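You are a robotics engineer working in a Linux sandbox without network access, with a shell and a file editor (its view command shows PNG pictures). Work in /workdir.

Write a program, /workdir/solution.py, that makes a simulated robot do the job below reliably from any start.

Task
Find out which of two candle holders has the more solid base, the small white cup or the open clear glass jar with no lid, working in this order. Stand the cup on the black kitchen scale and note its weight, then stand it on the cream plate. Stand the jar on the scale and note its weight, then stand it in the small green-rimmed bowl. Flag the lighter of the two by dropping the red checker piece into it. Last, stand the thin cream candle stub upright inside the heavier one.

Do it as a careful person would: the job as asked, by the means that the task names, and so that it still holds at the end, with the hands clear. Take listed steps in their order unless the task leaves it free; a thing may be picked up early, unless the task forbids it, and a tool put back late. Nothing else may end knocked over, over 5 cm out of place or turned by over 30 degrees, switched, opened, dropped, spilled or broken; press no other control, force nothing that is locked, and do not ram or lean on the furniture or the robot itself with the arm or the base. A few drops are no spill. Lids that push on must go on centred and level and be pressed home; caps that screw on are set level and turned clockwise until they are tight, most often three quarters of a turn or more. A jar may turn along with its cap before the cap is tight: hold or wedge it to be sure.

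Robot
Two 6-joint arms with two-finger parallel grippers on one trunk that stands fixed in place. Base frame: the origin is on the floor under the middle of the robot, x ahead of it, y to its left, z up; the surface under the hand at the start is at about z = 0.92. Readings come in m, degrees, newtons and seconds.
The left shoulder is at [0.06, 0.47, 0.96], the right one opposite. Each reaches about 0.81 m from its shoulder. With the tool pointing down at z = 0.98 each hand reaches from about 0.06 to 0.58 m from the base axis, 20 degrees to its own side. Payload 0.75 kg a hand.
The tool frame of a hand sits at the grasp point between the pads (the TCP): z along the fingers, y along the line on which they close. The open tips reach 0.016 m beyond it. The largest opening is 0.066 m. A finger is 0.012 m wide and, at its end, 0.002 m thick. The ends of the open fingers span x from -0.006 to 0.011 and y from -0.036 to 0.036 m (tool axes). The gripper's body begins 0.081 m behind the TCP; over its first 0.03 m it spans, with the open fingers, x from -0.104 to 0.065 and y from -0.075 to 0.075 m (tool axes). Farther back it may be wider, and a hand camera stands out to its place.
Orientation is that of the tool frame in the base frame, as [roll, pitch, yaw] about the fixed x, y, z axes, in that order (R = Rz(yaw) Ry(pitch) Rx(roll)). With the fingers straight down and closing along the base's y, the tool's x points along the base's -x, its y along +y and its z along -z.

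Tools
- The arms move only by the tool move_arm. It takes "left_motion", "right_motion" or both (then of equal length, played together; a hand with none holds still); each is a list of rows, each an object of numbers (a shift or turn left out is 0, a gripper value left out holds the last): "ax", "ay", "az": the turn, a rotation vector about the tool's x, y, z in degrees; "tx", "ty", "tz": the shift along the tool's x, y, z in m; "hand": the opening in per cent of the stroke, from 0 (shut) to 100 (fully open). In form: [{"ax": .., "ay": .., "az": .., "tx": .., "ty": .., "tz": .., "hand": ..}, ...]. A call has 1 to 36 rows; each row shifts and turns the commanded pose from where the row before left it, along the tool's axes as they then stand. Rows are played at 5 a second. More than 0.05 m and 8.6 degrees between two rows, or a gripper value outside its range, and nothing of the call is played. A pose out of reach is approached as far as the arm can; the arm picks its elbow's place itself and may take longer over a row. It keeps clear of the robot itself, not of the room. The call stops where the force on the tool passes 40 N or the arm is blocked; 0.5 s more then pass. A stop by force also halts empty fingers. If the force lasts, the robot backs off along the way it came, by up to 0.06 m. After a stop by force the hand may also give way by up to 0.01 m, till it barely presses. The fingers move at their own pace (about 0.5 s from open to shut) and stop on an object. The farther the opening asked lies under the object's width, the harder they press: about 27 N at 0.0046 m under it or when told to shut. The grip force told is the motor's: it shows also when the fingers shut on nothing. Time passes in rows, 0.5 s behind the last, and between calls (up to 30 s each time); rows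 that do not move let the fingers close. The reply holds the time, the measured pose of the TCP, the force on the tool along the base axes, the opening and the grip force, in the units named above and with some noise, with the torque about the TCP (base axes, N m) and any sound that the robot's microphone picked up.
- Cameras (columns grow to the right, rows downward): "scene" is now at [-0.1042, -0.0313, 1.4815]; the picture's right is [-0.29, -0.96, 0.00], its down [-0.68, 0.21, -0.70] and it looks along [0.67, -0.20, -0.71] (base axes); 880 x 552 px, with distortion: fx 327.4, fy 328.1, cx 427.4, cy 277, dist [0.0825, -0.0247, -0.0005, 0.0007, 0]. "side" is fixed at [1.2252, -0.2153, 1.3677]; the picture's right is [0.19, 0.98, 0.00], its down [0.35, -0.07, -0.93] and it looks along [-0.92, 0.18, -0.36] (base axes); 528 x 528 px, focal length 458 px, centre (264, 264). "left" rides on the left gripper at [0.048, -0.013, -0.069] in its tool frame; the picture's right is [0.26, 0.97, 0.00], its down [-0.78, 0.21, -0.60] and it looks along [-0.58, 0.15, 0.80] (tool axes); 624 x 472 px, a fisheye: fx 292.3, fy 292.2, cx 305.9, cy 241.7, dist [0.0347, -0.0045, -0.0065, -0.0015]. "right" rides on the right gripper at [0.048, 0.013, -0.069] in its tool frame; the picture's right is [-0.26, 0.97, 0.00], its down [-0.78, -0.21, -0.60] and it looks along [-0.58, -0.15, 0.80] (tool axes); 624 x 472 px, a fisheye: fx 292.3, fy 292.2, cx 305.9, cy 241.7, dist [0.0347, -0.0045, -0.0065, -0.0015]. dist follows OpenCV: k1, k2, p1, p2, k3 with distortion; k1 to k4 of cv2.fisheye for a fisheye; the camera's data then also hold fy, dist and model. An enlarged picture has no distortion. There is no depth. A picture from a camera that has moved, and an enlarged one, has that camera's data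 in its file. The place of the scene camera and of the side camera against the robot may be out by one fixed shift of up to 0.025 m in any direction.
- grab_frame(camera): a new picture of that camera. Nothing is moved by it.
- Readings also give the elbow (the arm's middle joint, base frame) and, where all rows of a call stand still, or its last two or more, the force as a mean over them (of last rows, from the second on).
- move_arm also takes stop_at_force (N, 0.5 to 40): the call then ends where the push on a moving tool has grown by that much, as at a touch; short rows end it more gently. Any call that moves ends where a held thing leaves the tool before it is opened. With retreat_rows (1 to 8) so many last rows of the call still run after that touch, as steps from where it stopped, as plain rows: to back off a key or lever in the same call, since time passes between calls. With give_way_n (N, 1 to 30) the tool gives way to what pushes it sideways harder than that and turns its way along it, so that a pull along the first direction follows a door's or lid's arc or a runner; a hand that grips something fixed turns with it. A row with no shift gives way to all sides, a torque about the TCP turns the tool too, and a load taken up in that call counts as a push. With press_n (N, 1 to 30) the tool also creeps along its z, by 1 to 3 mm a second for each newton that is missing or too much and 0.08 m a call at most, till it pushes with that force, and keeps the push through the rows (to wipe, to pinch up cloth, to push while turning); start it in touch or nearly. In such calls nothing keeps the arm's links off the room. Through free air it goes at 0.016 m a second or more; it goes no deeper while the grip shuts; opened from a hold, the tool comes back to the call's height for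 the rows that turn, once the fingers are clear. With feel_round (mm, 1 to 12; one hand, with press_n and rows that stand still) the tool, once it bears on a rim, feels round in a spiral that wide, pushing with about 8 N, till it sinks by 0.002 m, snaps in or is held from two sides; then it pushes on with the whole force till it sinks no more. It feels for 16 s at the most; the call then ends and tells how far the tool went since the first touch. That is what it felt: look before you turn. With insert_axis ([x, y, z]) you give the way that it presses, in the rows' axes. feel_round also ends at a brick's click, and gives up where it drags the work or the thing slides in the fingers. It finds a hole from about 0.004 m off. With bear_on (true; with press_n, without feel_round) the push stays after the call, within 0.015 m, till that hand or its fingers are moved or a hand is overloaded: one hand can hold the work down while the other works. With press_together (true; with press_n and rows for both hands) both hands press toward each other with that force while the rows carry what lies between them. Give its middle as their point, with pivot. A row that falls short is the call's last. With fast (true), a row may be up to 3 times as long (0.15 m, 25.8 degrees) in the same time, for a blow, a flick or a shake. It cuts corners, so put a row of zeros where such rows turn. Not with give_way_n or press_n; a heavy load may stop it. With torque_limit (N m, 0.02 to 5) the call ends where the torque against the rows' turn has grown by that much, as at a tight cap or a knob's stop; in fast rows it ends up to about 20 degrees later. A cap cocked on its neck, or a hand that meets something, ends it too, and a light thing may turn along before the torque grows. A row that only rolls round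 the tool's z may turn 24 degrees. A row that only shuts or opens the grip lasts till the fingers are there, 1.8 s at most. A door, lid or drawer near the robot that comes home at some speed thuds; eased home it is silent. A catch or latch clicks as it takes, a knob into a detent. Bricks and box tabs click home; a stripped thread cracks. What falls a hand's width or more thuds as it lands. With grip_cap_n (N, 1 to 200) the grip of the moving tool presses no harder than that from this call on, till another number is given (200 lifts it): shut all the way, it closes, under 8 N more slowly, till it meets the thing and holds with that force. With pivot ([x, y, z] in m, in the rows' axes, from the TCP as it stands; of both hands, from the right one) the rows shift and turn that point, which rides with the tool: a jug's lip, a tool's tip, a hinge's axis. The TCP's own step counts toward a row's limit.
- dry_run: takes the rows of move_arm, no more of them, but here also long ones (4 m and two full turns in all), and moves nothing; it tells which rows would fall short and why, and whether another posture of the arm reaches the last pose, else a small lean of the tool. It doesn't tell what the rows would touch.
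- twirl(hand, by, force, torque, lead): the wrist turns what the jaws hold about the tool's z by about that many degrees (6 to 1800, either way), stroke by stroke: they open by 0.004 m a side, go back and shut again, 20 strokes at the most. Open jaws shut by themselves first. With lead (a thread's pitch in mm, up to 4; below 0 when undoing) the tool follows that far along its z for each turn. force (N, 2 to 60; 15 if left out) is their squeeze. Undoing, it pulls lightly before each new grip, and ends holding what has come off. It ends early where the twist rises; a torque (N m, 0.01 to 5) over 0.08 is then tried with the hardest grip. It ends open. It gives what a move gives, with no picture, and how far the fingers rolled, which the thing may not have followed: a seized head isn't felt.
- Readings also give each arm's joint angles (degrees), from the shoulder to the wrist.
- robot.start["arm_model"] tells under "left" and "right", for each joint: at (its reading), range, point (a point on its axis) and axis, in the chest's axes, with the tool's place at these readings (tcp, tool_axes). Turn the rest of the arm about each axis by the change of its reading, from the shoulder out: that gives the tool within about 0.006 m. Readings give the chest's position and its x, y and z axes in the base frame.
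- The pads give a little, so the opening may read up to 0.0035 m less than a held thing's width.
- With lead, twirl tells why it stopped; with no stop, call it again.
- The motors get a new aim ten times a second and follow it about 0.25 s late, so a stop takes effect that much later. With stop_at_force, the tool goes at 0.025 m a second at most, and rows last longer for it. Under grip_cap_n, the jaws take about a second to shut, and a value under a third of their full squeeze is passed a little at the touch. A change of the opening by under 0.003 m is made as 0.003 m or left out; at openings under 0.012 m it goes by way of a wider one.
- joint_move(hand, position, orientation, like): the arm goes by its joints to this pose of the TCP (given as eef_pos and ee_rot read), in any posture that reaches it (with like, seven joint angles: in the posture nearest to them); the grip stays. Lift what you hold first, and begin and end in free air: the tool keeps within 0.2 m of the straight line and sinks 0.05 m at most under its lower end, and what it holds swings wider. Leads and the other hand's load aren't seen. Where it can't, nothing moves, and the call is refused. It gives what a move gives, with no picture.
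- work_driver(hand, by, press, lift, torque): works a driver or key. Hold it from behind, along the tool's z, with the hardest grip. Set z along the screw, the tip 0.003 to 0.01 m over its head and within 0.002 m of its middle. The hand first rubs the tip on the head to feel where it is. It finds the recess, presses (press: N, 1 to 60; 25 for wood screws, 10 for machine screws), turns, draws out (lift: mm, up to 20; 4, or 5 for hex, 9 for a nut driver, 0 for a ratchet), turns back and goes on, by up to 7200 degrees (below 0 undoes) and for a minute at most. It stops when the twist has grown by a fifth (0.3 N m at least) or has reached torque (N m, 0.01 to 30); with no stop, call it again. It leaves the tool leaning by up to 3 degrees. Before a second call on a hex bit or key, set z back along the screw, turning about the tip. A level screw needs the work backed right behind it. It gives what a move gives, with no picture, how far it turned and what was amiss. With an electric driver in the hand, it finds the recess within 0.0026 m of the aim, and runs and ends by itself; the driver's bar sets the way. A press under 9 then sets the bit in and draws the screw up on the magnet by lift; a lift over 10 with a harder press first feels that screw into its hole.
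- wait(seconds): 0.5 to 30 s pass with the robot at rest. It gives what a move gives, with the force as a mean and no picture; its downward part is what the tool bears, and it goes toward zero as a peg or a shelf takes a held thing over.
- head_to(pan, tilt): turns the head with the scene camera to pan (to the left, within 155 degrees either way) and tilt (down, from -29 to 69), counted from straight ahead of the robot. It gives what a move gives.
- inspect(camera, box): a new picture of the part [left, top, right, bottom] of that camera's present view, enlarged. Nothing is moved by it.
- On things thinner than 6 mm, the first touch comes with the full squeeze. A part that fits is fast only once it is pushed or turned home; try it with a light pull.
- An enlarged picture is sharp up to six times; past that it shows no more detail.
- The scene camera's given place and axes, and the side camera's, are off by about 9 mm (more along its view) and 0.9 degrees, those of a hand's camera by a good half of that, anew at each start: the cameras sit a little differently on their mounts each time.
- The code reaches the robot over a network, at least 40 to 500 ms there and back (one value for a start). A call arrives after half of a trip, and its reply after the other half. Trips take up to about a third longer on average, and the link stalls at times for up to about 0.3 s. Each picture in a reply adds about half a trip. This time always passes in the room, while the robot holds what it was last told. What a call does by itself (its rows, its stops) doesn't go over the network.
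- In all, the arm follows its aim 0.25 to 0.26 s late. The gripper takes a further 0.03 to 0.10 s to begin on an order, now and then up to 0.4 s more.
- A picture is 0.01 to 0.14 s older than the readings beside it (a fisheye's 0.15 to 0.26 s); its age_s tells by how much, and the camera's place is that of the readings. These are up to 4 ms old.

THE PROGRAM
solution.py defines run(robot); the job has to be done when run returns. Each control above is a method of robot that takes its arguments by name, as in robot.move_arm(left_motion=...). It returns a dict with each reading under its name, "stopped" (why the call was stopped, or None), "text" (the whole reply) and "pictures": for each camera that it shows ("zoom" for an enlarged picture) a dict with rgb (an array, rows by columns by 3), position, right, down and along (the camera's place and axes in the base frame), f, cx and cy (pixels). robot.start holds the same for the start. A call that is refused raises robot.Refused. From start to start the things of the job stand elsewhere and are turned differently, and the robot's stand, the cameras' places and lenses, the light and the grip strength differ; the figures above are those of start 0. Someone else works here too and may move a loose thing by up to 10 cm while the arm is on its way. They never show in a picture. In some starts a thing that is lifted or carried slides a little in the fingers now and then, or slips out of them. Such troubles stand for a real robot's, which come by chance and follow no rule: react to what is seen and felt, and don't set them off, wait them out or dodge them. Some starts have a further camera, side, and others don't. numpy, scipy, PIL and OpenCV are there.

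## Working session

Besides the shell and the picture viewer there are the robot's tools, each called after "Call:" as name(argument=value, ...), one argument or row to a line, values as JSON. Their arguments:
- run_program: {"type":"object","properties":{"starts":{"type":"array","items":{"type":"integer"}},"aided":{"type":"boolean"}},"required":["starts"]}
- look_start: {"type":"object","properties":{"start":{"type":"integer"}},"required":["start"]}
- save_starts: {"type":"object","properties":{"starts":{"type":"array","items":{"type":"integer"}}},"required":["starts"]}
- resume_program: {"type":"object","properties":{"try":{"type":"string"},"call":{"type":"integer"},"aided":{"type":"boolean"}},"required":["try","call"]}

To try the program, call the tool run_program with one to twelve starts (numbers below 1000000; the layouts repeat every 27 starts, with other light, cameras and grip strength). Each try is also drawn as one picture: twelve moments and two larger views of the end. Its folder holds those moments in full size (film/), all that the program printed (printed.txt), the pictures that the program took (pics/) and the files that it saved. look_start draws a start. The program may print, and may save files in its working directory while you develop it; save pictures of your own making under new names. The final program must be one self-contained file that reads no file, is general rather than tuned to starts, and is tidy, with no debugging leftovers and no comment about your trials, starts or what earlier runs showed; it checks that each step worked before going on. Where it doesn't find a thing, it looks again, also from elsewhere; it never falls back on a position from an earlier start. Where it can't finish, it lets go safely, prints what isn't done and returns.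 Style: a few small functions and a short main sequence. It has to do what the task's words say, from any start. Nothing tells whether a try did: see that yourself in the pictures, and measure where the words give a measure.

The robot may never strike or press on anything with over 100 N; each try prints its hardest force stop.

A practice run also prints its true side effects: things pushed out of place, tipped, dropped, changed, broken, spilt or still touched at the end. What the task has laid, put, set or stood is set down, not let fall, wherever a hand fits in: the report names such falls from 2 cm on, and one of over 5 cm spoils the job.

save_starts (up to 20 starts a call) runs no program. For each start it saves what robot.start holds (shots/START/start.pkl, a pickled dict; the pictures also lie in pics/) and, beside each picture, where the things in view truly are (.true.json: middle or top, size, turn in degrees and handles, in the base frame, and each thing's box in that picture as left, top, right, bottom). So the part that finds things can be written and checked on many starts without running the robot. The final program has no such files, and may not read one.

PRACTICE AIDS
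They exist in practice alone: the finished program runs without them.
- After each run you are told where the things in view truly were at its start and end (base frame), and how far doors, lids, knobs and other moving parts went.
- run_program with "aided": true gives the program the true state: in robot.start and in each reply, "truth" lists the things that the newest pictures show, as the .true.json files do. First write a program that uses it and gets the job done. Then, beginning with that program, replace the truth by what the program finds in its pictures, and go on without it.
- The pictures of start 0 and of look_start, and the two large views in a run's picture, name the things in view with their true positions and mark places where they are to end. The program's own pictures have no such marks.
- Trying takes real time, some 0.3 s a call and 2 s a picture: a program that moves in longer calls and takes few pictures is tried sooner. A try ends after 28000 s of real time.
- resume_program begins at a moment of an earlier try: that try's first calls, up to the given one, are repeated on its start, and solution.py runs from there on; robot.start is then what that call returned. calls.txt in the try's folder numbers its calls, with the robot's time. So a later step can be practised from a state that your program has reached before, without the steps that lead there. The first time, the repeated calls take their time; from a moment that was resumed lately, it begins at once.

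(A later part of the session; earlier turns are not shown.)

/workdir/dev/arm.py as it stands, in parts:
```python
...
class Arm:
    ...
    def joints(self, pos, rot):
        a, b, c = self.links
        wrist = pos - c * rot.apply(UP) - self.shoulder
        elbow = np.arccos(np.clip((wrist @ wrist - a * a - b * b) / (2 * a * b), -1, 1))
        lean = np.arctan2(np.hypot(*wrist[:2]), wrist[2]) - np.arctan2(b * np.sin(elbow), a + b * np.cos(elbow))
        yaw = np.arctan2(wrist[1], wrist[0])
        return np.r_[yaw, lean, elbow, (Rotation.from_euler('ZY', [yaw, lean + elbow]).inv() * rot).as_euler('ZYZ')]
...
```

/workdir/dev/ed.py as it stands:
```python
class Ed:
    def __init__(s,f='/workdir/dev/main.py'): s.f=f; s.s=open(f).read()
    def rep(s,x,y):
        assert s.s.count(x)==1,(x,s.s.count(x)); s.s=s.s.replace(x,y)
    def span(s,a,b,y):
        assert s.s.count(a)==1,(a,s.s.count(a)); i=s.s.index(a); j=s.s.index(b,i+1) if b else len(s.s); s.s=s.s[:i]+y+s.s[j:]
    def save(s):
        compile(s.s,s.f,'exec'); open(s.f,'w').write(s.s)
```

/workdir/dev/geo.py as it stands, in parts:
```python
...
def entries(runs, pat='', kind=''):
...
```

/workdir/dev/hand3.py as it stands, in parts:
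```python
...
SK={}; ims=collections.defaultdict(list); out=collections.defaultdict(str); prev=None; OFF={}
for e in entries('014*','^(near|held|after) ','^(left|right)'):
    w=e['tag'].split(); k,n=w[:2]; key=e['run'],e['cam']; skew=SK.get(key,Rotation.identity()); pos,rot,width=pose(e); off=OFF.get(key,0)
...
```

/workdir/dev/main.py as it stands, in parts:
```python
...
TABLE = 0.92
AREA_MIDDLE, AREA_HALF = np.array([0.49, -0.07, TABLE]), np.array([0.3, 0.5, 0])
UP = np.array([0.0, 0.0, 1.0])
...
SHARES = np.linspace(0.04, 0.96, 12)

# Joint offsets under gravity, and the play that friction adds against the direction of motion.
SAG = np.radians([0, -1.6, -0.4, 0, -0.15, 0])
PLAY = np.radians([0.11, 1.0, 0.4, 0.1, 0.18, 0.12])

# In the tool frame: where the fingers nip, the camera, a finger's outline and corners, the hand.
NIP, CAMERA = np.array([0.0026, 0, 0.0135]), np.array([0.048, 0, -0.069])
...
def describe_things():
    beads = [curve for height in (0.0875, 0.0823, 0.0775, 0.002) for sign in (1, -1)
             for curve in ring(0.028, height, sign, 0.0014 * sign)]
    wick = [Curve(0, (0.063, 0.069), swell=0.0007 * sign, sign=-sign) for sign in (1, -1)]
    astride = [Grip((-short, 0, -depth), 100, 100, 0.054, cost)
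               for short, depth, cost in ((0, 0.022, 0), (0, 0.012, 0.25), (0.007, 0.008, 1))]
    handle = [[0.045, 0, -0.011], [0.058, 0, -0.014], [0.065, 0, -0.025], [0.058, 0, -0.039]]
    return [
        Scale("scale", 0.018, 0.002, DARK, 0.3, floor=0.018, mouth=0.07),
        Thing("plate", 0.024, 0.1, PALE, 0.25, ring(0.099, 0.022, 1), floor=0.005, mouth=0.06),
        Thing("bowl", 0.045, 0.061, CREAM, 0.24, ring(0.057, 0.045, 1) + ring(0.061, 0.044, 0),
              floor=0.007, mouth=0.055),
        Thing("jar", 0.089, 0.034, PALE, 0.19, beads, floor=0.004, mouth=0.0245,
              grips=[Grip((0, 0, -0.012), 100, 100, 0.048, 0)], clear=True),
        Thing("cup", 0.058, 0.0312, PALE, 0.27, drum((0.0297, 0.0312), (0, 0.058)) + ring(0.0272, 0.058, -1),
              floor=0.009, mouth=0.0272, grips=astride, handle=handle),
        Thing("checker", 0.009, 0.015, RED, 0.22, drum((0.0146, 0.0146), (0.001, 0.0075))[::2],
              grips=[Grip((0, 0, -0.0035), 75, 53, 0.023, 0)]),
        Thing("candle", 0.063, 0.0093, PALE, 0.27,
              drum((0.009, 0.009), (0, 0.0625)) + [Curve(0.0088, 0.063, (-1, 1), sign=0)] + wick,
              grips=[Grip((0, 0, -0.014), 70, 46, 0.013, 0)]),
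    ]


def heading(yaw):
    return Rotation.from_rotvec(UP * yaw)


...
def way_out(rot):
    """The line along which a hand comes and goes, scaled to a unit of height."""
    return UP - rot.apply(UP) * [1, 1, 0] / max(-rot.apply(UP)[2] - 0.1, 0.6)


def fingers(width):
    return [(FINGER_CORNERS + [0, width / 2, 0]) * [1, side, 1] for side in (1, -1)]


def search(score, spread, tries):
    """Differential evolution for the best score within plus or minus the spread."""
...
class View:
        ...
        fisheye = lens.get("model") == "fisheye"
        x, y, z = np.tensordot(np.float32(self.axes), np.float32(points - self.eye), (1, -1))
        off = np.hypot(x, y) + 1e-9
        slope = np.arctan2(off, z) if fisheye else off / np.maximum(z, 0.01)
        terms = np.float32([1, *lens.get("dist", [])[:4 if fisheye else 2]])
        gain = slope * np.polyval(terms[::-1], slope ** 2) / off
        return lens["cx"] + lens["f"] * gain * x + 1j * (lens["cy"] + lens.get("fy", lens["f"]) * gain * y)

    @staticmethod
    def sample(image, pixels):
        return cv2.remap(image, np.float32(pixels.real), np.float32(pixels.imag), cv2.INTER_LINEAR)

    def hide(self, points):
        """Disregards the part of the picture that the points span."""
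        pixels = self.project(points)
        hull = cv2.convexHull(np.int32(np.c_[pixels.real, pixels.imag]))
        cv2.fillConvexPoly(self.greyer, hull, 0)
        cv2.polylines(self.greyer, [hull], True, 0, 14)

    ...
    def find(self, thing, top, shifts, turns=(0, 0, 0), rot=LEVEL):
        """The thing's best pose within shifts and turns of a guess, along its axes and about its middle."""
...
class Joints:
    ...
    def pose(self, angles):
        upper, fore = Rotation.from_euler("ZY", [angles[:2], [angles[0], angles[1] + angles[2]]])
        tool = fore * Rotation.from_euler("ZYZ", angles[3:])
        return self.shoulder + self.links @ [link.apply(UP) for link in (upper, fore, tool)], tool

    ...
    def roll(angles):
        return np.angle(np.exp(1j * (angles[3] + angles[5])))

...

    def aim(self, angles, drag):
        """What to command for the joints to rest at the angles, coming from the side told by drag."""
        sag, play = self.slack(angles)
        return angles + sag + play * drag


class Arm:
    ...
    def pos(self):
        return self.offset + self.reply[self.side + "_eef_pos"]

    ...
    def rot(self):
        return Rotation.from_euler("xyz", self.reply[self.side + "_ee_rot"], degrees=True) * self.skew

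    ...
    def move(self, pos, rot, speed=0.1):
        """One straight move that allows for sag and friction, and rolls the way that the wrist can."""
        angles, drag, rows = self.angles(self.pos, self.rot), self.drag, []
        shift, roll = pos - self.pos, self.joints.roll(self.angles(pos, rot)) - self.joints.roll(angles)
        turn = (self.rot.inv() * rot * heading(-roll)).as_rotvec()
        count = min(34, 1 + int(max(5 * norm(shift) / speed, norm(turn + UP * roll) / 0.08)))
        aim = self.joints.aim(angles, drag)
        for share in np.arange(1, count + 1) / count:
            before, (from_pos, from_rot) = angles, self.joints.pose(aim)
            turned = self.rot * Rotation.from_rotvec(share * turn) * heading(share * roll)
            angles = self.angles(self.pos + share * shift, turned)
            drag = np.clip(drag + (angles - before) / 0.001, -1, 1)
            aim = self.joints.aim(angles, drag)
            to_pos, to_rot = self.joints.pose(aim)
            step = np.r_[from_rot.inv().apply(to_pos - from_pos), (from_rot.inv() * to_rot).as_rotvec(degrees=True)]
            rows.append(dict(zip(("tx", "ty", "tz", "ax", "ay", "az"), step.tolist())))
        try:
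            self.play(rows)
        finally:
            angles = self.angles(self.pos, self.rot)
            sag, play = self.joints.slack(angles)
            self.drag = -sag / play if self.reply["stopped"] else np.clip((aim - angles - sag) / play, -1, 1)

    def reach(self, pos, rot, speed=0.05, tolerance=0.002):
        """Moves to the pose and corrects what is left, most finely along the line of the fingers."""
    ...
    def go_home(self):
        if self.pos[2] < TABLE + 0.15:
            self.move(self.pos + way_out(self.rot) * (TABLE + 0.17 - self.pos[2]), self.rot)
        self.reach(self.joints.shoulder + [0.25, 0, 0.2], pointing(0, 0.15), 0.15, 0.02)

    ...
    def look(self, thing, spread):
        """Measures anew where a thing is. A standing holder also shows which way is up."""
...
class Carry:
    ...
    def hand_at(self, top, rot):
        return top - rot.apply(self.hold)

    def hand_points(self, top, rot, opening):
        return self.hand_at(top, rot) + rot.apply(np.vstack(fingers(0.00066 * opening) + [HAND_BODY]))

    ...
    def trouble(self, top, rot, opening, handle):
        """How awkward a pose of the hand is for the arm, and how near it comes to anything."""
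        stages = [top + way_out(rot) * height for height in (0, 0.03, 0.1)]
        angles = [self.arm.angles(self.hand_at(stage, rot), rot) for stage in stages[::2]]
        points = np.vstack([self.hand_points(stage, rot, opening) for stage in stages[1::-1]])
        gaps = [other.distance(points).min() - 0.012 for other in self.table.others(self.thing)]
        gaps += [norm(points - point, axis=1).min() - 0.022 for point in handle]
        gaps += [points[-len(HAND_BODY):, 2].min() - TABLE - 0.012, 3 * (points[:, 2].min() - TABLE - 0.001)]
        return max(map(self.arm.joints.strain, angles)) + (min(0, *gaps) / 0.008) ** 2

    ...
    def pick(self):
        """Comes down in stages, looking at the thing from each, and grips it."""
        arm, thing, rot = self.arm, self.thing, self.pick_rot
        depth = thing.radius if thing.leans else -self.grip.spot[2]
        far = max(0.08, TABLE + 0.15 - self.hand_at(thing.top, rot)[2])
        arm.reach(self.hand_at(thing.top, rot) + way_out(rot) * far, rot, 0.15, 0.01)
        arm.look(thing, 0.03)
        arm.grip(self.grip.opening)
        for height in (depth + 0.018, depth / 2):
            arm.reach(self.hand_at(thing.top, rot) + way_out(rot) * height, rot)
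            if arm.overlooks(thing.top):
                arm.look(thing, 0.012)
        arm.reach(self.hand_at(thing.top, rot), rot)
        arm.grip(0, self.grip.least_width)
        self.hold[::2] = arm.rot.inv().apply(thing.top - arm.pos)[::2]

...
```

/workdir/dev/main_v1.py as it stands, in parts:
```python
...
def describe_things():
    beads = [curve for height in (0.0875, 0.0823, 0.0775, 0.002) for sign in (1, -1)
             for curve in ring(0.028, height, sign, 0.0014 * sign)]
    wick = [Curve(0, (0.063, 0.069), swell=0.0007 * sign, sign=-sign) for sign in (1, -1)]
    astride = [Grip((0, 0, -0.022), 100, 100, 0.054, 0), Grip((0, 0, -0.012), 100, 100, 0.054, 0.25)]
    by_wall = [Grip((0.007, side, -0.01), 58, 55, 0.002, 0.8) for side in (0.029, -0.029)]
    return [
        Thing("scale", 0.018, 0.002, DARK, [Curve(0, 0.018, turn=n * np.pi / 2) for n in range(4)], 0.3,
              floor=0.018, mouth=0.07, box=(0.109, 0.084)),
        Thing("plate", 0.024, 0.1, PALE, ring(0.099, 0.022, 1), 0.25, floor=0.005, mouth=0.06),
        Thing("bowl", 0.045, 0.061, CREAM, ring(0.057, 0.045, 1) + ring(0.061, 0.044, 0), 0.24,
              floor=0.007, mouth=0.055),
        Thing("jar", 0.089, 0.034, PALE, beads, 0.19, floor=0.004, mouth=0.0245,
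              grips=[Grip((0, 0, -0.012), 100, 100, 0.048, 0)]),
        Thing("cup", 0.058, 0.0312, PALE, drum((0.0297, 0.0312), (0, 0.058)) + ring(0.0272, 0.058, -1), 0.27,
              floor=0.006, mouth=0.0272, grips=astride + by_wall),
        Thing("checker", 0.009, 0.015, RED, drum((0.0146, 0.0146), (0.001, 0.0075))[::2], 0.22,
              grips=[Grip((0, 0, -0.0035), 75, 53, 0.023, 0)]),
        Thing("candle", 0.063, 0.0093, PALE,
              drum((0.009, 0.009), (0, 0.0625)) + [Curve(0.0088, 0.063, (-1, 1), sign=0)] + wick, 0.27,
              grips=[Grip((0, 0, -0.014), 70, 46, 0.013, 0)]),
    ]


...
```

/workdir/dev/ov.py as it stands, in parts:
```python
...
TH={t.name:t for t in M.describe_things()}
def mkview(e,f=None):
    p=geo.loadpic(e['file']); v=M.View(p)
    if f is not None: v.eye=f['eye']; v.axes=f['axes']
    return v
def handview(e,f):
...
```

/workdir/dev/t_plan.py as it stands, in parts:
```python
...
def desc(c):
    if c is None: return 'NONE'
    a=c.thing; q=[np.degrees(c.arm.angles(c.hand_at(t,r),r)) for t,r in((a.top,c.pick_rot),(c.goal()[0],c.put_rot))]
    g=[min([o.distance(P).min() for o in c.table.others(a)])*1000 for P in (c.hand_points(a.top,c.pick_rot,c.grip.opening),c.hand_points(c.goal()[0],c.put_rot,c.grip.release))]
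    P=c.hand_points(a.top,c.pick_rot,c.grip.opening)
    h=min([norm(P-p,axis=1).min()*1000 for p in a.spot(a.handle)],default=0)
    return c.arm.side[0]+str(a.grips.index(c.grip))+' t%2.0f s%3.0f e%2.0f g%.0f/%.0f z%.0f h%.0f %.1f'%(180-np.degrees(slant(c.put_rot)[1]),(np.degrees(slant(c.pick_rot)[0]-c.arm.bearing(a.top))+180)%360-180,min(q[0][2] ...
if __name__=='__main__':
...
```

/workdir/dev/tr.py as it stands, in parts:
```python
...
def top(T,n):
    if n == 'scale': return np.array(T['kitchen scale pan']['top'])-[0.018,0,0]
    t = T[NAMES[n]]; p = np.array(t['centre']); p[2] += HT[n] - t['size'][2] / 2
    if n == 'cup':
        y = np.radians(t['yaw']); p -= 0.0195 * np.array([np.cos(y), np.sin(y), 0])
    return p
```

```bash
cd /workdir; python - <<'E'
import sys; sys.path.insert(0,'dev')
from ed import Ed
e=Ed()
e.rep("floor=0.009, mouth=0.0272","floor=0.006, mouth=0.0272")
e.span("    @staticmethod\n    def roll(","    def aim(self",'''    def span(self, angles):
        """How far the wrist is from the upright axis of the shoulder."""
        return self.links[:2] @ np.sin(np.cumsum(angles[1:3]))

    def strain(self, angles):
        """Grows as the hand turns aside and as the arm nears a singular posture or a joint's end."""
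        beyond = abs(angles - np.clip(angles, self.ranges[0] + MARGINS, self.ranges[1] - MARGINS))
        singular = np.maximum([1 - angles[2], 0.28 - angles[4], 0.14 - self.span(angles)], 0)
        aside = np.arccos(np.clip(Rotation.from_euler("ZYZ", angles[3:]).as_matrix()[1, 1], -1, 1))
        return singular ** 2 @ [10, 100, 2000] + 0.4 * aside + 20 * beyond.sum()

    def slack(self, angles):
        """Sag and play of each joint; the shoulder's grow with the reach."""
        lever = np.array([1, self.span(angles) / 0.45, 1, 1, 1, 1])
        return lever * SAG, (0.25 + 0.75 * abs(lever)) * PLAY

''')
e.rep('''PLAY = np.radians([0.11, 1.0, 0.4, 0.1, 0.18, 0.12])
''','''PLAY = np.radians([0.11, 1.0, 0.4, 0.1, 0.18, 0.12])
MARGINS = np.radians([10, 10, 10, 40, 10, 25])
''')
e.rep("# Joint offsets under gravity, and the play that friction adds against the direction of motion.","# For each joint: its offset under gravity, its play from friction and how far to keep from its ends.")
e.span('''        """One straight move that allows for sag''','''            drag = np.clip(drag''','''        """One straight move that allows for sag and friction; the hand turns as evenly moved joints would."""
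        first, last, shift = self.angles(self.pos, self.rot), self.angles(pos, rot), pos - self.pos

        def turned(share):
            return self.joints.pose(first + share * (last - first))[1] * self.skew

        pace = max((turned(share).inv() * turned(share + 0.02)).magnitude() / 0.02 for share in SHARES)
        count = min(35, 1 + int(max(5 * norm(shift) / speed, pace / 0.08)))
        angles, drag, aim, rows = first, self.drag, self.joints.aim(first, self.drag), []
        for share in np.arange(1, count + 1) / count:
            before, (from_pos, from_rot) = angles, self.joints.pose(aim)
            angles = self.angles(self.pos + share * shift, turned(share))
''')
e.rep('''def fingers(width):''','''def hover(pos, rot, least=0.08):
    """The point on the way out at which the hand is above all that stands on the table."""
    return pos + way_out(rot) * max(least, TABLE + 0.15 - pos[2])


def fingers(width):''')
e.span("        if self.pos[2] < TABLE + 0.15:","        self.reach(self.joints.shoulder","        self.move(hover(self.pos, self.rot, 0), self.rot)\n")
e.span("        stages = [top + way_out(rot)","        gaps = [other",'''        pos = self.hand_at(top, rot)
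        angles = [self.arm.angles(stage, rot) for stage in (pos, pos + UP * 0.05, hover(pos, rot))]
        points = np.vstack([self.hand_points(stage, rot, opening) for stage in (top + way_out(rot) * 0.03, top)])
''')
e.span("        far = max(0.08, TABLE","        arm.look(thing, 0.03)","        arm.reach(hover(self.hand_at(thing.top, rot), rot), rot, 0.15, 0.01)\n")
e.save()
E
cd dev; sed -i "s/ e%2.0f g/ e%2.0f w%2.0f g/; s/min(q\[0\]\[2\],q\[1\]\[2\]),/min(q[0][2],q[1][2]),min(q[0][4],q[1][4]),/" t_plan.py; export OMP_NUM_THREADS=1; (python t_plan.py 0 2 > /tmp/p0.txt &  python t_plan.py 1 2 > /tmp/p1.txt; wait); cat /tmp/p0.txt /tmp/p1.txt | sort -n | cut -d'|' -f1-3,7
```

```text
 0 r0 t34 s  0 e61 w36 g21/31 z31 h31 0.5|l0 t54 s 10 e59 w25 g30/15 z48 h21 1.2|r0 t46 s  0 e61 w25 g59/71 z71 h0 0.7|5
 1 r0 t66 s-20 e58 w18 g8/13 z13 h37 1.7|l1 t62 s-40 e52 w16 g30/11 z48 h23 2.2|r0 t46 s  0 e64 w28 g43/71 z71 h0 0.6|5
 2 r0 t54 s-20 e55 w15 g13/30 z30 h42 1.3|l0 t54 s 30 e55 w25 g30/15 z48 h19 1.7|r0 t50 s  0 e65 w22 g53/71 z71 h0 0.7|5
 3 r0 t50 s  0 e56 w15 g23/26 z30 h21 0.9|l0 t34 s  0 e65 w33 g31/31 z49 h26 0.5|r0 t30 s  0 e64 w52 g70/72 z72 h0 0.4|5
 4 r0 t46 s  0 e59 w22 g25/30 z30 h28 0.7|l0 t34 s 10 e65 w32 g31/31 z49 h22 0.6|r0 t54 s  0 e57 w16 g29/71 z71 h0 0.9|5
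 5 r0 t54 s  0 e60 w15 g16/30 z30 h31 0.9|l0 t50 s 10 e61 w16 g30/22 z48 h19 1.1|r0 t58 s  0 e60 w16 g50/68 z68 h0 1.0|5
 6 l0 t38 s  0 e64 w34 g20/31 z31 h31 0.5|l0 t22 s  0 e63 w49 g31/31 z49 h30 0.3|r0 t50 s  0 e62 w26 g83/71 z71 h0 0.7|5
 7 r0 t62 s-10 e57 w14 g32/20 z20 h21 1.3|l0 t34 s 10 e65 w32 g31/31 z49 h24 0.6|r0 t30 s  0 e64 w52 g54/72 z72 h0 0.4|5
 8 l0 t46 s  0 e62 w25 g19/30 z30 h29 0.7|l0 t34 s  0 e65 w33 g31/31 z49 h29 0.5|r0 t46 s  0 e65 w29 g74/71 z71 h0 0.6|5
 9 r0 t34 s  0 e61 w36 g21/31 z31 h31 0.5|r0 t54 s-20 e58 w21 g30/15 z48 h42 1.1|r0 t46 s  0 e65 w25 g59/71 z71 h0 0.6|5
10 l0 t46 s  0 e62 w25 g19/30 z30 h29 0.7|l0 t34 s  0 e65 w32 g31/31 z49 h29 0.5|r0 t42 s  0 e63 w36 g53/72 z71 h0 0.6|5
11 r0 t38 s-10 e61 w30 g8/31 z31 h40 1.0|r0 t50 s 10 e57 w16 g30/22 z48 h35 1.0|r0 t34 s  0 e63 w44 g53/72 z71 h0 0.5|5
12 r0 t54 s  0 e60 w15 g16/30 z30 h31 0.9|l0 t46 s  0 e57 w17 g30/29 z48 h25 0.8|r0 t50 s  0 e60 w22 g36/71 z71 h0 0.8|5
13 l0 t38 s  0 e64 w34 g20/31 z31 h31 0.5|l0 t22 s  0 e63 w51 g31/31 z49 h30 0.3|r0 t42 s  0 e67 w36 g50/72 z71 h0 0.6|5
14 l0 t46 s  0 e62 w25 g19/30 z30 h29 0.7|l0 t34 s  0 e65 w33 g31/31 z49 h29 0.5|r0 t30 s  0 e64 w50 g71/72 z72 h0 0.4|5
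15 r0 t66 s-20 e47 w18 g47/13 z13 h22 2.0|l0 t34 s-20 e62 w33 g31/31 z49 h22 0.7|r0 t30 s  0 e64 w52 g66/72 z72 h0 0.4|5
16 l0 t66 s-10 e56 w14 g13/13 z13 h49 1.5|l0 t34 s  0 e65 w33 g31/31 z49 h46 0.5|r0 t50 s  0 e64 w22 g36/71 z71 h0 0.7|5
17 r0 t54 s  0 e60 w15 g16/30 z30 h31 0.9|l0 t50 s  0 e62 w14 g30/22 z48 h25 0.9|r0 t42 s  0 e66 w35 g53/72 z71 h0 0.6|5
18 r0 t54 s  0 e60 w15 g16/30 z30 h31 0.9|l0 t46 s  0 e57 w15 g25/29 z48 h25 0.9|r0 t30 s  0 e66 w50 g54/72 z72 h0 0.4|5
19 l0 t54 s  0 e54 w17 g16/30 z30 h29 1.2|l0 t34 s  0 e65 w32 g31/31 z49 h23 0.5|r0 t46 s  0 e66 w29 g38/71 z71 h0 0.6|5
20 r0 t54 s  0 e60 w15 g16/30 z30 h31 0.9|l0 t46 s  0 e57 w19 g30/29 z48 h25 0.8|r0 t46 s  0 e62 w28 g43/71 z71 h0 0.7|5
21 l0 t46 s  0 e62 w25 g19/30 z30 h29 0.7|l0 t34 s  0 e65 w32 g31/31 z49 h29 0.5|r0 t38 s  0 e66 w42 g57/72 z71 h0 0.5|5
22 l0 t46 s  0 e62 w25 g19/30 z30 h29 0.7|l0 t34 s  0 e65 w32 g31/31 z49 h29 0.5|r0 t34 s  0 e65 w48 g53/72 z71 h0 0.5|5
23 r0 t54 s  0 e60 w15 g14/30 z30 h31 0.9|l0 t46 s  0 e57 w16 g30/29 z48 h25 0.8|r0 t46 s  0 e61 w28 g40/71 z71 h0 0.7|5
24 l0 t46 s  0 e62 w25 g19/30 z30 h29 0.7|l0 t34 s  0 e65 w33 g31/31 z49 h29 0.5|r0 t54 s  0 e58 w16 g29/71 z71 h0 0.9|5
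25 l0 t46 s  0 e62 w25 g19/30 z30 h29 0.7|l0 t34 s  0 e65 w32 g31/31 z49 h29 0.5|r0 t42 s  0 e65 w36 g50/72 z71 h0 0.6|5
26 r0 t62 s-20 e57 w14 g21/20 z20 h23 1.4|l0 t42 s-40 e62 w20 g31/31 z49 h22 1.0|r0 t42 s  0 e63 w36 g50/72 z71 h0 0.6|5
```

```bash
cd /workdir; for r in runs/016* runs/017*; do echo $r; grep -E "scene [0-9]+ (jar|cup|checker)" $r/debug.txt | grep -E "TRUE \[[-0-9. ]+ (101[3-9]|102[0-9]|98[2-5]|99[5-7]|93[5-9])\.[0-9]\]" | awk '{for(i=1;i<=NF;i++) if($i=="m") printf "%s:%s:%s ", $2,$3,$(i+1)}'; echo; done
```

```text
runs/016_start3
53:cup:0.48 53:cup:0.50 84:cup:0.44 84:cup:0.44 115:jar:0.32 115:jar:0.34 115:cup:0.44 115:cup:0.44 145:jar:0.27 145:jar:0.27 145:cup:0.45 145:cup:0.45 172:jar:0.28 172:jar:0.28 172:cup:0.44 172:cup:0.44 172:checker:0.75 172:checker:0.75 
runs/017_start0
50:cup:0.56 50:cup:0.58 78:cup:0.56 78:cup:0.58 114:cup:0.56 114:cup:0.57 143:cup:0.56 143:cup:0.58 155:cup:0.56 155:cup:0.08 189:cup:0.46 189:cup:0.47 224:jar:0.30 224:jar:0.32 224:cup:0.47 224:cup:0.47 258:jar:0.18 258:jar:0.18 258:cup:0.46 258:cup:0.47 259:jar:0.19 259:jar:0.00 260:jar:0.22 260:jar:0.22 282:jar:0.18 282:jar:0.18 282:cup:0.46 282:cup:0.47 282:checker:0.68 282:checker:0.69 
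runs/017_start1
52:cup:0.55 52:cup:0.55 86:cup:0.43 86:cup:0.44 122:jar:0.30 122:jar:0.32 122:cup:0.44 122:cup:0.44 158:jar:0.18 158:jar:0.18 158:cup:0.43 158:cup:0.44 159:jar:0.19 159:jar:0.00 160:jar:0.21 160:jar:0.21 184:jar:0.19 184:jar:0.19 184:cup:0.43 184:cup:0.44 184:checker:0.60 184:checker:0.60 
runs/017_start18
48:cup:0.57 48:cup:0.57 79:cup:0.45 79:cup:0.45 122:jar:0.29 122:jar:0.30 122:cup:0.45 122:cup:0.45 157:jar:0.20 157:jar:0.21 157:cup:0.45 157:cup:0.45 180:jar:0.21 180:jar:0.21 180:cup:0.45 180:cup:0.45 180:checker:0.60 180:checker:0.60 
runs/017_start2
49:cup:0.58 49:cup:0.58 87:cup:0.43 87:cup:0.46 122:jar:0.29 122:jar:0.30 122:cup:0.46 122:cup:0.46 145:jar:0.18 145:jar:0.04 145:cup:0.45 145:cup:0.45 146:jar:0.19 146:jar:0.04 147:jar:0.09 147:jar:0.04 157:jar:0.18 157:jar:0.18 157:cup:0.45 157:cup:0.46 158:jar:0.19 158:jar:0.19 159:jar:0.09 159:jar:0.00 169:jar:0.18 169:jar:0.18 169:cup:0.45 169:cup:0.45 170:jar:0.18 170:jar:0.18 171:jar:0.09 171:jar:0.00 181:jar:0.18 181:jar:0.18 181:cup:0.45 181:cup:0.46 182:jar:0.18 182:jar:0.18 183:jar:0.09 183:jar:0.00 193:jar:0.18 193:jar:0.18 193:cup:0.46 193:cup:0.46 194:jar:0.19 194:jar:0.19 195:jar:0.09 195:jar:0.00 
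runs/017_start4
46:cup:0.52 46:cup:0.59 79:cup:0.48 79:cup:0.49 115:jar:0.29 115:jar:0.36 115:cup:0.48 115:cup:0.49 149:jar:0.27 149:jar:0.27 149:cup:0.48 149:cup:0.49 178:jar:0.27 178:jar:0.27 178:cup:0.48 178:cup:0.49 178:checker:0.65 178:checker:0.65 179:jar:0.28 179:jar:0.28 179:cup:0.49 179:cup:0.49 179:checker:0.65 179:checker:0.65 
runs/017_start5
85:cup:0.60 85:cup:0.62 117:cup:0.60 117:cup:0.62 152:cup:0.60 152:cup:0.62 193:cup:0.61 193:cup:0.62 227:cup:0.60 227:cup:0.61 258:cup:0.60 258:cup:0.62 
runs/017_start6
54:cup:0.58 54:cup:0.60 90:cup:0.47 90:cup:0.48 119:jar:0.29 119:jar:0.31 119:cup:0.46 119:cup:0.47 154:jar:0.18 154:jar:0.18 154:cup:0.47 154:cup:0.47 155:jar:0.18 155:jar:0.02 156:jar:0.22 156:jar:0.22 182:jar:0.18 182:jar:0.19 182:cup:0.47 182:cup:0.47 182:checker:0.70 182:checker:0.70 
runs/017_start7
```

```bash
cd /workdir
export OMP_NUM_THREADS=1; cd dev; python ov.py 019_start2:207,208 2 800
```

```text
(no output)
```

View /workdir/view/a.png

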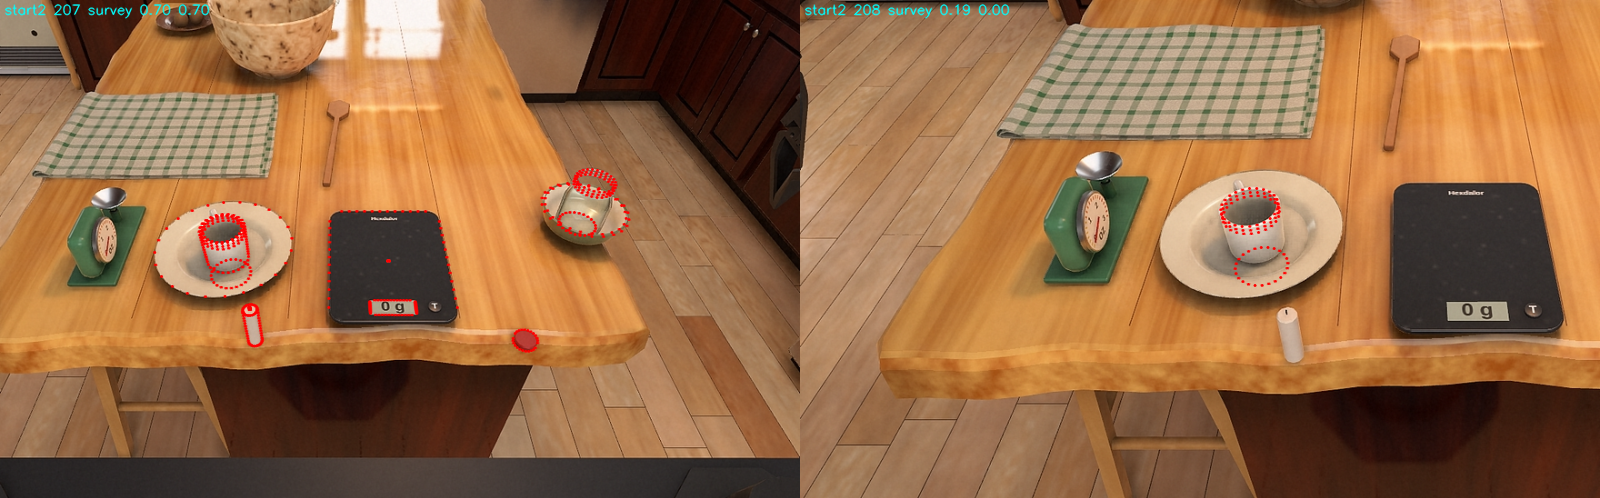

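```bash
cd /workdir/dev; export OMP_NUM_THREADS=1; cat tr.py; cat > t_false.py <<'E'
import sys,warnings; warnings.simplefilter('ignore')
from ov import *; from main import *; import tr
def hull(name,top):
    t=TH[name]; a=np.linspace(0,6.28,16); return np.vstack([np.c_[t.radius*np.cos(a),t.radius*np.sin(a),0*a-h]+top for h in (0,t.height)])
res={}
for e in geo.entries(sys.argv[1],'survey','scene'):
    F={f['name']:f for f in e['finds']}
    if len(F)<7 or len(e['finds'])<14: continue
    T=e['truth']; P={n:tr.top(T,n) for n in TH}; off=(F['scale']['top']-P['scale'])*[1,1,0]; P={n:p+off for n,p in P.items()}
    def V(*hid):
        v=mkview(e,F['scale'])
        for h in hid: v.hide(hull(h,P[h]))
        return v
    add=lambda k,x: res.setdefault(k,[]).append(x)
    G=lambda v,n: v.find(TH[n],AREA_MIDDLE+UP*TH[n].height,AREA_HALF+UP*.012)
    for n,h in (('jar',('jar','cup')),('cup',('cup',)),('candle',('candle',))):
        f=G(V(*h),n); add('global false '+n,f.match); add('where '+n,min(P,key=lambda k:norm((P[k]-f.top)[:2])) if min(norm((p-f.top)[:2]) for p in P.values())<.08 else '-')
    for n,pl in (('jar','scale'),('jar','bowl'),('cup','scale'),('cup','plate'),('candle','cup'),('checker','jar')):
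        g=P[pl]+UP*(TH[pl].floor-TH[pl].height+TH[n].height)+[.018*(pl=='scale'),0,0]
        there=norm((P[n]-g)[:2])<.02
        if not there and pl=='scale' and min(norm((P[k]-g)[:2]) for k in('cup','jar'))<.03: continue
        add(f'near {n} {pl} {there}',V().find(TH[n],g,(.025,.025,.012)).match)
import collections
for k in sorted(res): print(k,len(res[k]),collections.Counter(res[k]) if 'where' in k else np.round(np.percentile(res[k],[0,50,100]),2))
E
(python t_false.py 016*,017_start[01],017_start18 > /tmp/a.txt & python t_false.py 017_start[46],019* > /tmp/b.txt; wait); paste -d'\n' /tmp/a.txt /tmp/b.txt
```

```text
import numpy as np
NAMES = dict(cup='espresso cup', jar='mason jar', plate='side plate', bowl='pudding basin', checker='checker', candle='candle stub')
HT=dict(cup=.058,jar=.089,plate=.024,bowl=.045,checker=.009,candle=.063)
def top(T,n):
    if n == 'scale': return np.array(T['kitchen scale pan']['top'])-[0.018,0,0]
    t = T[NAMES[n]]; p = np.array(t['centre']); p[2] += HT[n] - t['size'][2] / 2
    if n == 'cup':
        y = np.radians(t['yaw']); p -= 0.0195 * np.array([np.cos(y), np.sin(y), 0])
    return p

global false candle 12 [0.21 0.22 0.22]

global false cup 12 [0.31 0.34 0.35]

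global false jar 12 [0.07 0.08 0.08]

near candle cup False 12 [0.08 0.09 0.16]

near checker jar False 12 [0.   0.   0.01]

near cup plate False 4 [0.1  0.12 0.12]

near cup plate True 8 [0.45 0.45 0.46]

near cup scale False 10 [0.06 0.06 0.07]

near cup scale True 1 [0.56 0.56 0.56]

near jar bowl False 6 [0.05 0.05 0.05]

near jar bowl True 6 [0.17 0.18 0.18]

near jar scale False 10 [0.03 0.04 0.05]

near jar scale True 1 [0.29 0.29 0.29]

where candle 12 Counter({'-': 12})

where cup 12 Counter({'jar': 6, 'bowl': 6})

where jar 12 Counter({'-': 10, 'bowl': 2})
```

```bash
cd /workdir; cat /tmp/b.txt | head -20
export OMP_NUM_THREADS=1; cd dev; python ov.py 019_start2:11,111,116,140,22,74 3 560
```

```text
global false candle 12 [0.21 0.22 0.22]
global false cup 12 [0.31 0.34 0.35]
global false jar 12 [0.07 0.08 0.08]
near candle cup False 12 [0.08 0.09 0.16]
near checker jar False 12 [0.   0.   0.01]
near cup plate False 4 [0.1  0.12 0.12]
near cup plate True 8 [0.45 0.45 0.46]
near cup scale False 10 [0.06 0.06 0.07]
near cup scale True 1 [0.56 0.56 0.56]
near jar bowl False 6 [0.05 0.05 0.05]
near jar bowl True 6 [0.17 0.18 0.18]
near jar scale False 10 [0.03 0.04 0.05]
near jar scale True 1 [0.29 0.29 0.29]
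where candle 12 Counter({'-': 12})
where cup 12 Counter({'jar': 6, 'bowl': 6})
where jar 12 Counter({'-': 10, 'bowl': 2})
```

View /workdir/view/a.png

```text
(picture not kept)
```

```bash
cd /workdir; cat > dev/t_looks.py <<'E'
import re,glob,sys
for f in sorted(sum([glob.glob(f'/workdir/runs/{g}/debug.txt') for g in sys.argv[1].split(',')],[])):
    on=False
    for l in open(f):
        if l.startswith('CARRY'):
            w=l.split(); on=w[2] in sys.argv[2].split(',')
            if on: print('\n'+f.split('/')[3].replace('_start','/'),w[1],w[2][:3],w[4][0],'t'+w[w.index('tilt')+1],'s'+w[w.index('swing')+1],end=': ')
        elif l.startswith(' travel') or l.startswith('SETBACK'): on=False
        elif on and l.startswith('  find'):
            m=re.search(r' d \[(.*?)\] \[(.*?)\] m (\S+)',l); d=[float(x) for x in m[1].split()]; t=[float(x) for x in m[2].split()]
            print('%.0f,%.0f,%.0f %.0f° %s'%(*d,(t[0]**2+t[1]**2)**.5,m[3][1:]),end=' | ')
        elif on and l.startswith('  grip') and l.split()[2]=='0': print('w',l.split()[3][3:],end='')
print()
E
python dev/t_looks.py '01[6-9]*' cup; python dev/t_looks.py '01[6-9]*' jar
```

```text
016/3 16 cup r t54 s12: -10,-17,-1 2° .58 | 2,-1,-1 1° .50 | 5,1,-1 1° .28 | w 62
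016/3 53 cup l t34 s-12: -2,19,-3 4° .60 | 3,1,1 1° .55 | 1,-4,-0 1° .43 | w 607
017/0 16 cup r t34 s0: -6,1,2 3° .65 | 2,5,1 1° .60 | 1,1,1 1° .52 | w 619
017/0 50 cup l t54 s12: -1,-3,1 2° .54 | 3,2,2 1° .47 | w 605
017/0 78 cup l t54 s12: -2,-3,-0 0° .53 | 3,1,2 1° .48 | w 605
017/0 114 cup l t54 s12: -2,-4,0 1° .53 | 3,2,2 1° .47 | w 605
017/0 143 cup l t54 s12: -3,-4,-0 1° .54 | -6,12,1 5° .20 | 
017/0 155 cup l t38 s12: -16,-3,12 2° .49 | 0,5,7 1° .55 | 1,-2,1 1° .53 | w 605
017/1 18 cup r t62 s-24: 5,19,12 3° .54 | -4,-7,3 2° .52 | w 622
017/1 52 cup l t54 s-24: -8,0,2 1° .47 | 3,-6,-2 1° .43 | w 612
017/18 16 cup r t54 s0: -2,21,-7 3° .51 | -5,-3,12 3° .42 | w 62
017/18 48 cup l t50 s0: 2,0,0 2° .52 | 0,0,3 1° .48 | w 62
017/2 16 cup r t54 s-24: -0,3,-5 1° .50 | 3,-2,4 1° .42 | w 617
017/2 49 cup l t50 s24: 9,16,-11 3° .56 | 3,-0,4 1° .51 | w 619
017/4 16 cup r t46 s0: -2,2,-0 2° .57 | 4,2,2 1° .56 | 0,-0,1 2° .47 | w 62
017/4 46 cup l t30 s12: -1,3,2 3° .69 | 0,-1,1 1° .60 | 2,-3,-1 0° .56 | w 608
017/5 16 cup r t54 s0: 4,-1,-3 2° .54 | -1,12,10 0° .12 | 
017/5 29 cup r t62 s0: 3,-9,-6 1° .61 | 3,2,3 3° .47 | w 103
017/5 50 cup r t62 s0: 4,-3,1 3° .58 | 0,-1,4 1° .46 | w 616
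017/5 85 cup l t46 s12: -3,1,2 1° .56 | 2,-1,3 1° .53 | 1,-0,0 2° .48 | w 619
017/5 117 cup l t50 s24: -3,1,1 2° .56 | 4,-0,2 2° .54 | w 608
017/5 152 cup l t50 s24: -3,2,1 1° .58 | 3,-0,2 1° .54 | w 608
017/5 193 cup l t46 s12: -2,1,4 2° .57 | 2,-0,2 1° .54 | w 619
017/5 227 cup l t50 s24: -5,2,-2 0° .57 | 3,-1,2 1° .55 | w 612
017/5 258 cup l t50 s24: -3,1,0 1° .57 | 2,-0,2 1° .54 | w 612
017/6 16 cup l t34 s-0: -3,1,-0 3° .65 | 4,-0,1 2° .57 | 2,-1,1 1° .52 | w 619
017/6 54 cup l t22 s0: -4,2,2 3° .69 | 2,-0,-0 1° .64 | 2,-2,-0 1° .55 | w 619
017/7 16 cup r t62 s-12: -15,30,12 4° .51 | -2,0,3 2° .20 | 
018/2 16 cup r t54 s-20: -2,2,-3 1° .53 | 3,0,4 2° .41 | 
018/5 16 cup r t54 s-0: 2,-2,-1 2° .54 | 11,11,0 2° .44 | 
018/7 16 cup r t62 s-10: -15,33,10 3° .55 | 1,-3,1 2° .51 | 
019/2 16 cup r t54 s-20: -1,2,-4 1° .54 | 14,-13,7 4° .09 | 
019/2 30 cup r t62 s0: 2,0,-1 1° .54 | w 611
019/2 66 cup r t58 s-20: -3,5,-8 1° .55 | 2,-2,4 3° .45 | w 607
019/2 109 cup l t54 s40: 4,24,-12 4° .50 | 11,-3,2 4° .52 | w 623

016/3 84 jar r t30 s0: 6,-21,5 4° .39 | -2,0,0 0° .47 | 0,0,-1 0° .45 | w 575
016/3 115 jar r t34 s0: 2,-19,1 0° .41 | -1,-2,-1 0° .46 | -0,-0,0 0° .44 | w 575
017/0 189 jar r t46 s0: -10,2,1 0° .44 | -1,0,0 0° .46 | w 574
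017/0 224 jar r t18 s0: -8,-0,2 1° .39 | 1,1,-1 1° .41 | -0,-2,1 1° .42 | w 57
017/1 86 jar r t42 s0: -6,1,0 1° .46 | -1,-0,1 0° .44 | -0,-0,-0 0° .36 | w 544
017/1 122 jar r t26 s0: -2,-2,-0 1° .38 | -1,-0,0 0° .43 | -1,1,-0 0° .42 | w 547
017/18 79 jar r t30 s0: -4,-0,-1 1° .38 | -1,1,1 0° .44 | -0,1,0 0° .45 | w 572
017/18 122 jar r t30 s0: -3,-2,-1 0° .42 | -2,1,-0 0° .47 | -0,0,0 0° .46 | w 574
017/2 87 jar r t46 s0: -3,-1,4 1° .45 | 0,-0,0 0° .47 | 0,-0,0 0° .42 | w 551
017/2 122 jar r t26 s-0: -3,-0,1 0° .42 | -0,-1,1 0° .47 | 0,-0,-0 0° .47 | w 549
017/2 150 jar r t58 s0: 23,1,-12 5° .14 | 
017/2 162 jar r t58 s0: 24,2,-12 5° .14 | 
017/2 174 jar r t58 s0: 23,0,-12 5° .15 | 
017/2 186 jar r t58 s0: 24,1,-12 5° .15 | 
017/2 198 jar r t58 s0: 23,1,-12 5° .15 | 
017/4 79 jar r t54 s0: -3,2,2 1° .44 | 1,-1,-0 0° .37 | w 558
017/4 115 jar r t30 s0: -4,-3,2 1° .42 | 0,-0,0 0° .45 | 0,-0,0 0° .44 | w 558
017/6 90 jar r t46 s-0: -1,-1,6 0° .46 | -1,-1,1 0° .41 | w 554
017/6 119 jar r t34 s0: -4,-2,7 0° .45 | -0,-1,0 0° .43 | -0,1,-0 0° .41 | w 556
019/2 143 jar r t62 s0: -2,-1,8 2° .45 | w 569
019/2 174 jar r t26 s0: -2,-1,1 0° .39 | 1,-1,1 0° .44 | 0,-1,0 0° .45 | w 568
```

```bash
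cd /workdir/dev; export OMP_NUM_THREADS=1; cat > t_close.py <<'E'
import sys,warnings; warnings.simplefilter('ignore')
from ov import *; from main import *
for e in geo.entries('016*,017*','lower cup|lower jar','left|right'):
    if not e['finds']: continue
    f=e['finds'][0]; v=handview(e,f); z=v.rot.apply(UP); tilt=np.degrees(np.arccos(-z[2]))
    if tilt<44: continue
    x,y,_=v.rot.apply([0,1,0]); up=heading(np.arctan2(-x,y)); out=[]
    for dy in (-.007,.007):
        r=v.find(TH[f['name']],f['guess']+up.apply([0,dy,0]),(.006,.012,.004),(0,0,0),up); out.append('%s %.2f'%(np.round(up.inv().apply(r.top-f['guess'])*1000,1),r.match))
    print(e['run'],e['n'],f['name'],round(tilt),*out)
E
python t_close.py; grep -E "align|scale|cup" ../runs/018_start7/debug.txt | cut -c1-150 | head -14
```

```text
016_start3 37 cup 54 [ 2.6 -3.3  3.7] 0.14 [ 2.6 -3.3  3.7] 0.14
  scene 9 scale [355.1 -36.0 925.4] d [-134.9 34.0 -12.6] [ 0.   0.  -0.9] m 0.69 TRUE [370.0 -20.0 938.0] tilt 0 yaw -90.0
  scene 9 cup [630.7 -85.0 975.2] d [140.7 -15.0 -2.8] [0. 0. 0.] m 0.56 TRUE [638.5 -62.7 978.0] tilt 0 yaw -32.0
  find 11 scale [359.8 -9.0 923.3] d [4.6 27.0 -14.7] [-0.8  7.   4.8] m 0.69 TRUE [370.0 -20.0 938.0] tilt 0 yaw -90.0
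align left cam [-1.4 1.4 3.4] offset [-16.7 -21.7 0.0] [-1.8 -2.8  7.8]
  find 14 scale [381.8 -14.9 940.6] d [26.7 21.1 2.6] [-2.6 -4.5  1.4] m 0.60 TRUE [370.0 -20.0 938.0] tilt 0 yaw -90.0
align right cam [-3.1 3.6 -3.1] offset [-17.3 -25.9 -0.0] [-3.1  0.4  4.3]
  scene 16 scale [359.0 -36.4 932.6] d [-131.0 33.6 -5.4] [ 0.   0.  -1.4] m 0.62 TRUE [370.0 -20.0 938.0] tilt 0 yaw -90.0
  scene 16 scale [355.1 -36.2 938.5] d [-0.1 -0.1 0.5] [ 0.  0. -1.] m 0.70 TRUE [370.0 -20.0 938.0] tilt 0 yaw -90.0
  scene 16 cup [630.7 -85.0 975.2] d [140.7 -15.0 -2.8] [0. 0. 0.] m 0.56 TRUE [638.5 -62.7 978.0] tilt 0 yaw -32.0
  scene 16 cup [630.7 -85.0 975.2] d [3.7 -0.4 -2.8] [0. 0. 0.] m 0.56 TRUE [638.5 -62.7 978.0] tilt 0 yaw -32.0
CARRY 16 cup scale right (0, 0, -0.022) tilt 62 swing -10 handle -53 cost 1.11 rot [ -0.  -0. -28.] skew [-3.1  0.4  4.3]
  find 18 cup [612.1 -51.8 988.1] d [-14.9 32.8 10.1] [ 2.  -1.6  0. ] m 0.55 TRUE [638.5 -62.7 978.0] tilt 0 yaw -32.0
  find 23 cup [610.4 -57.6 981.7] d [0.6 -2.8 0.9] [-0.9  2.3 -0. ] m 0.51 TRUE [638.5 -62.7 978.0] tilt 0 yaw -32.0
```

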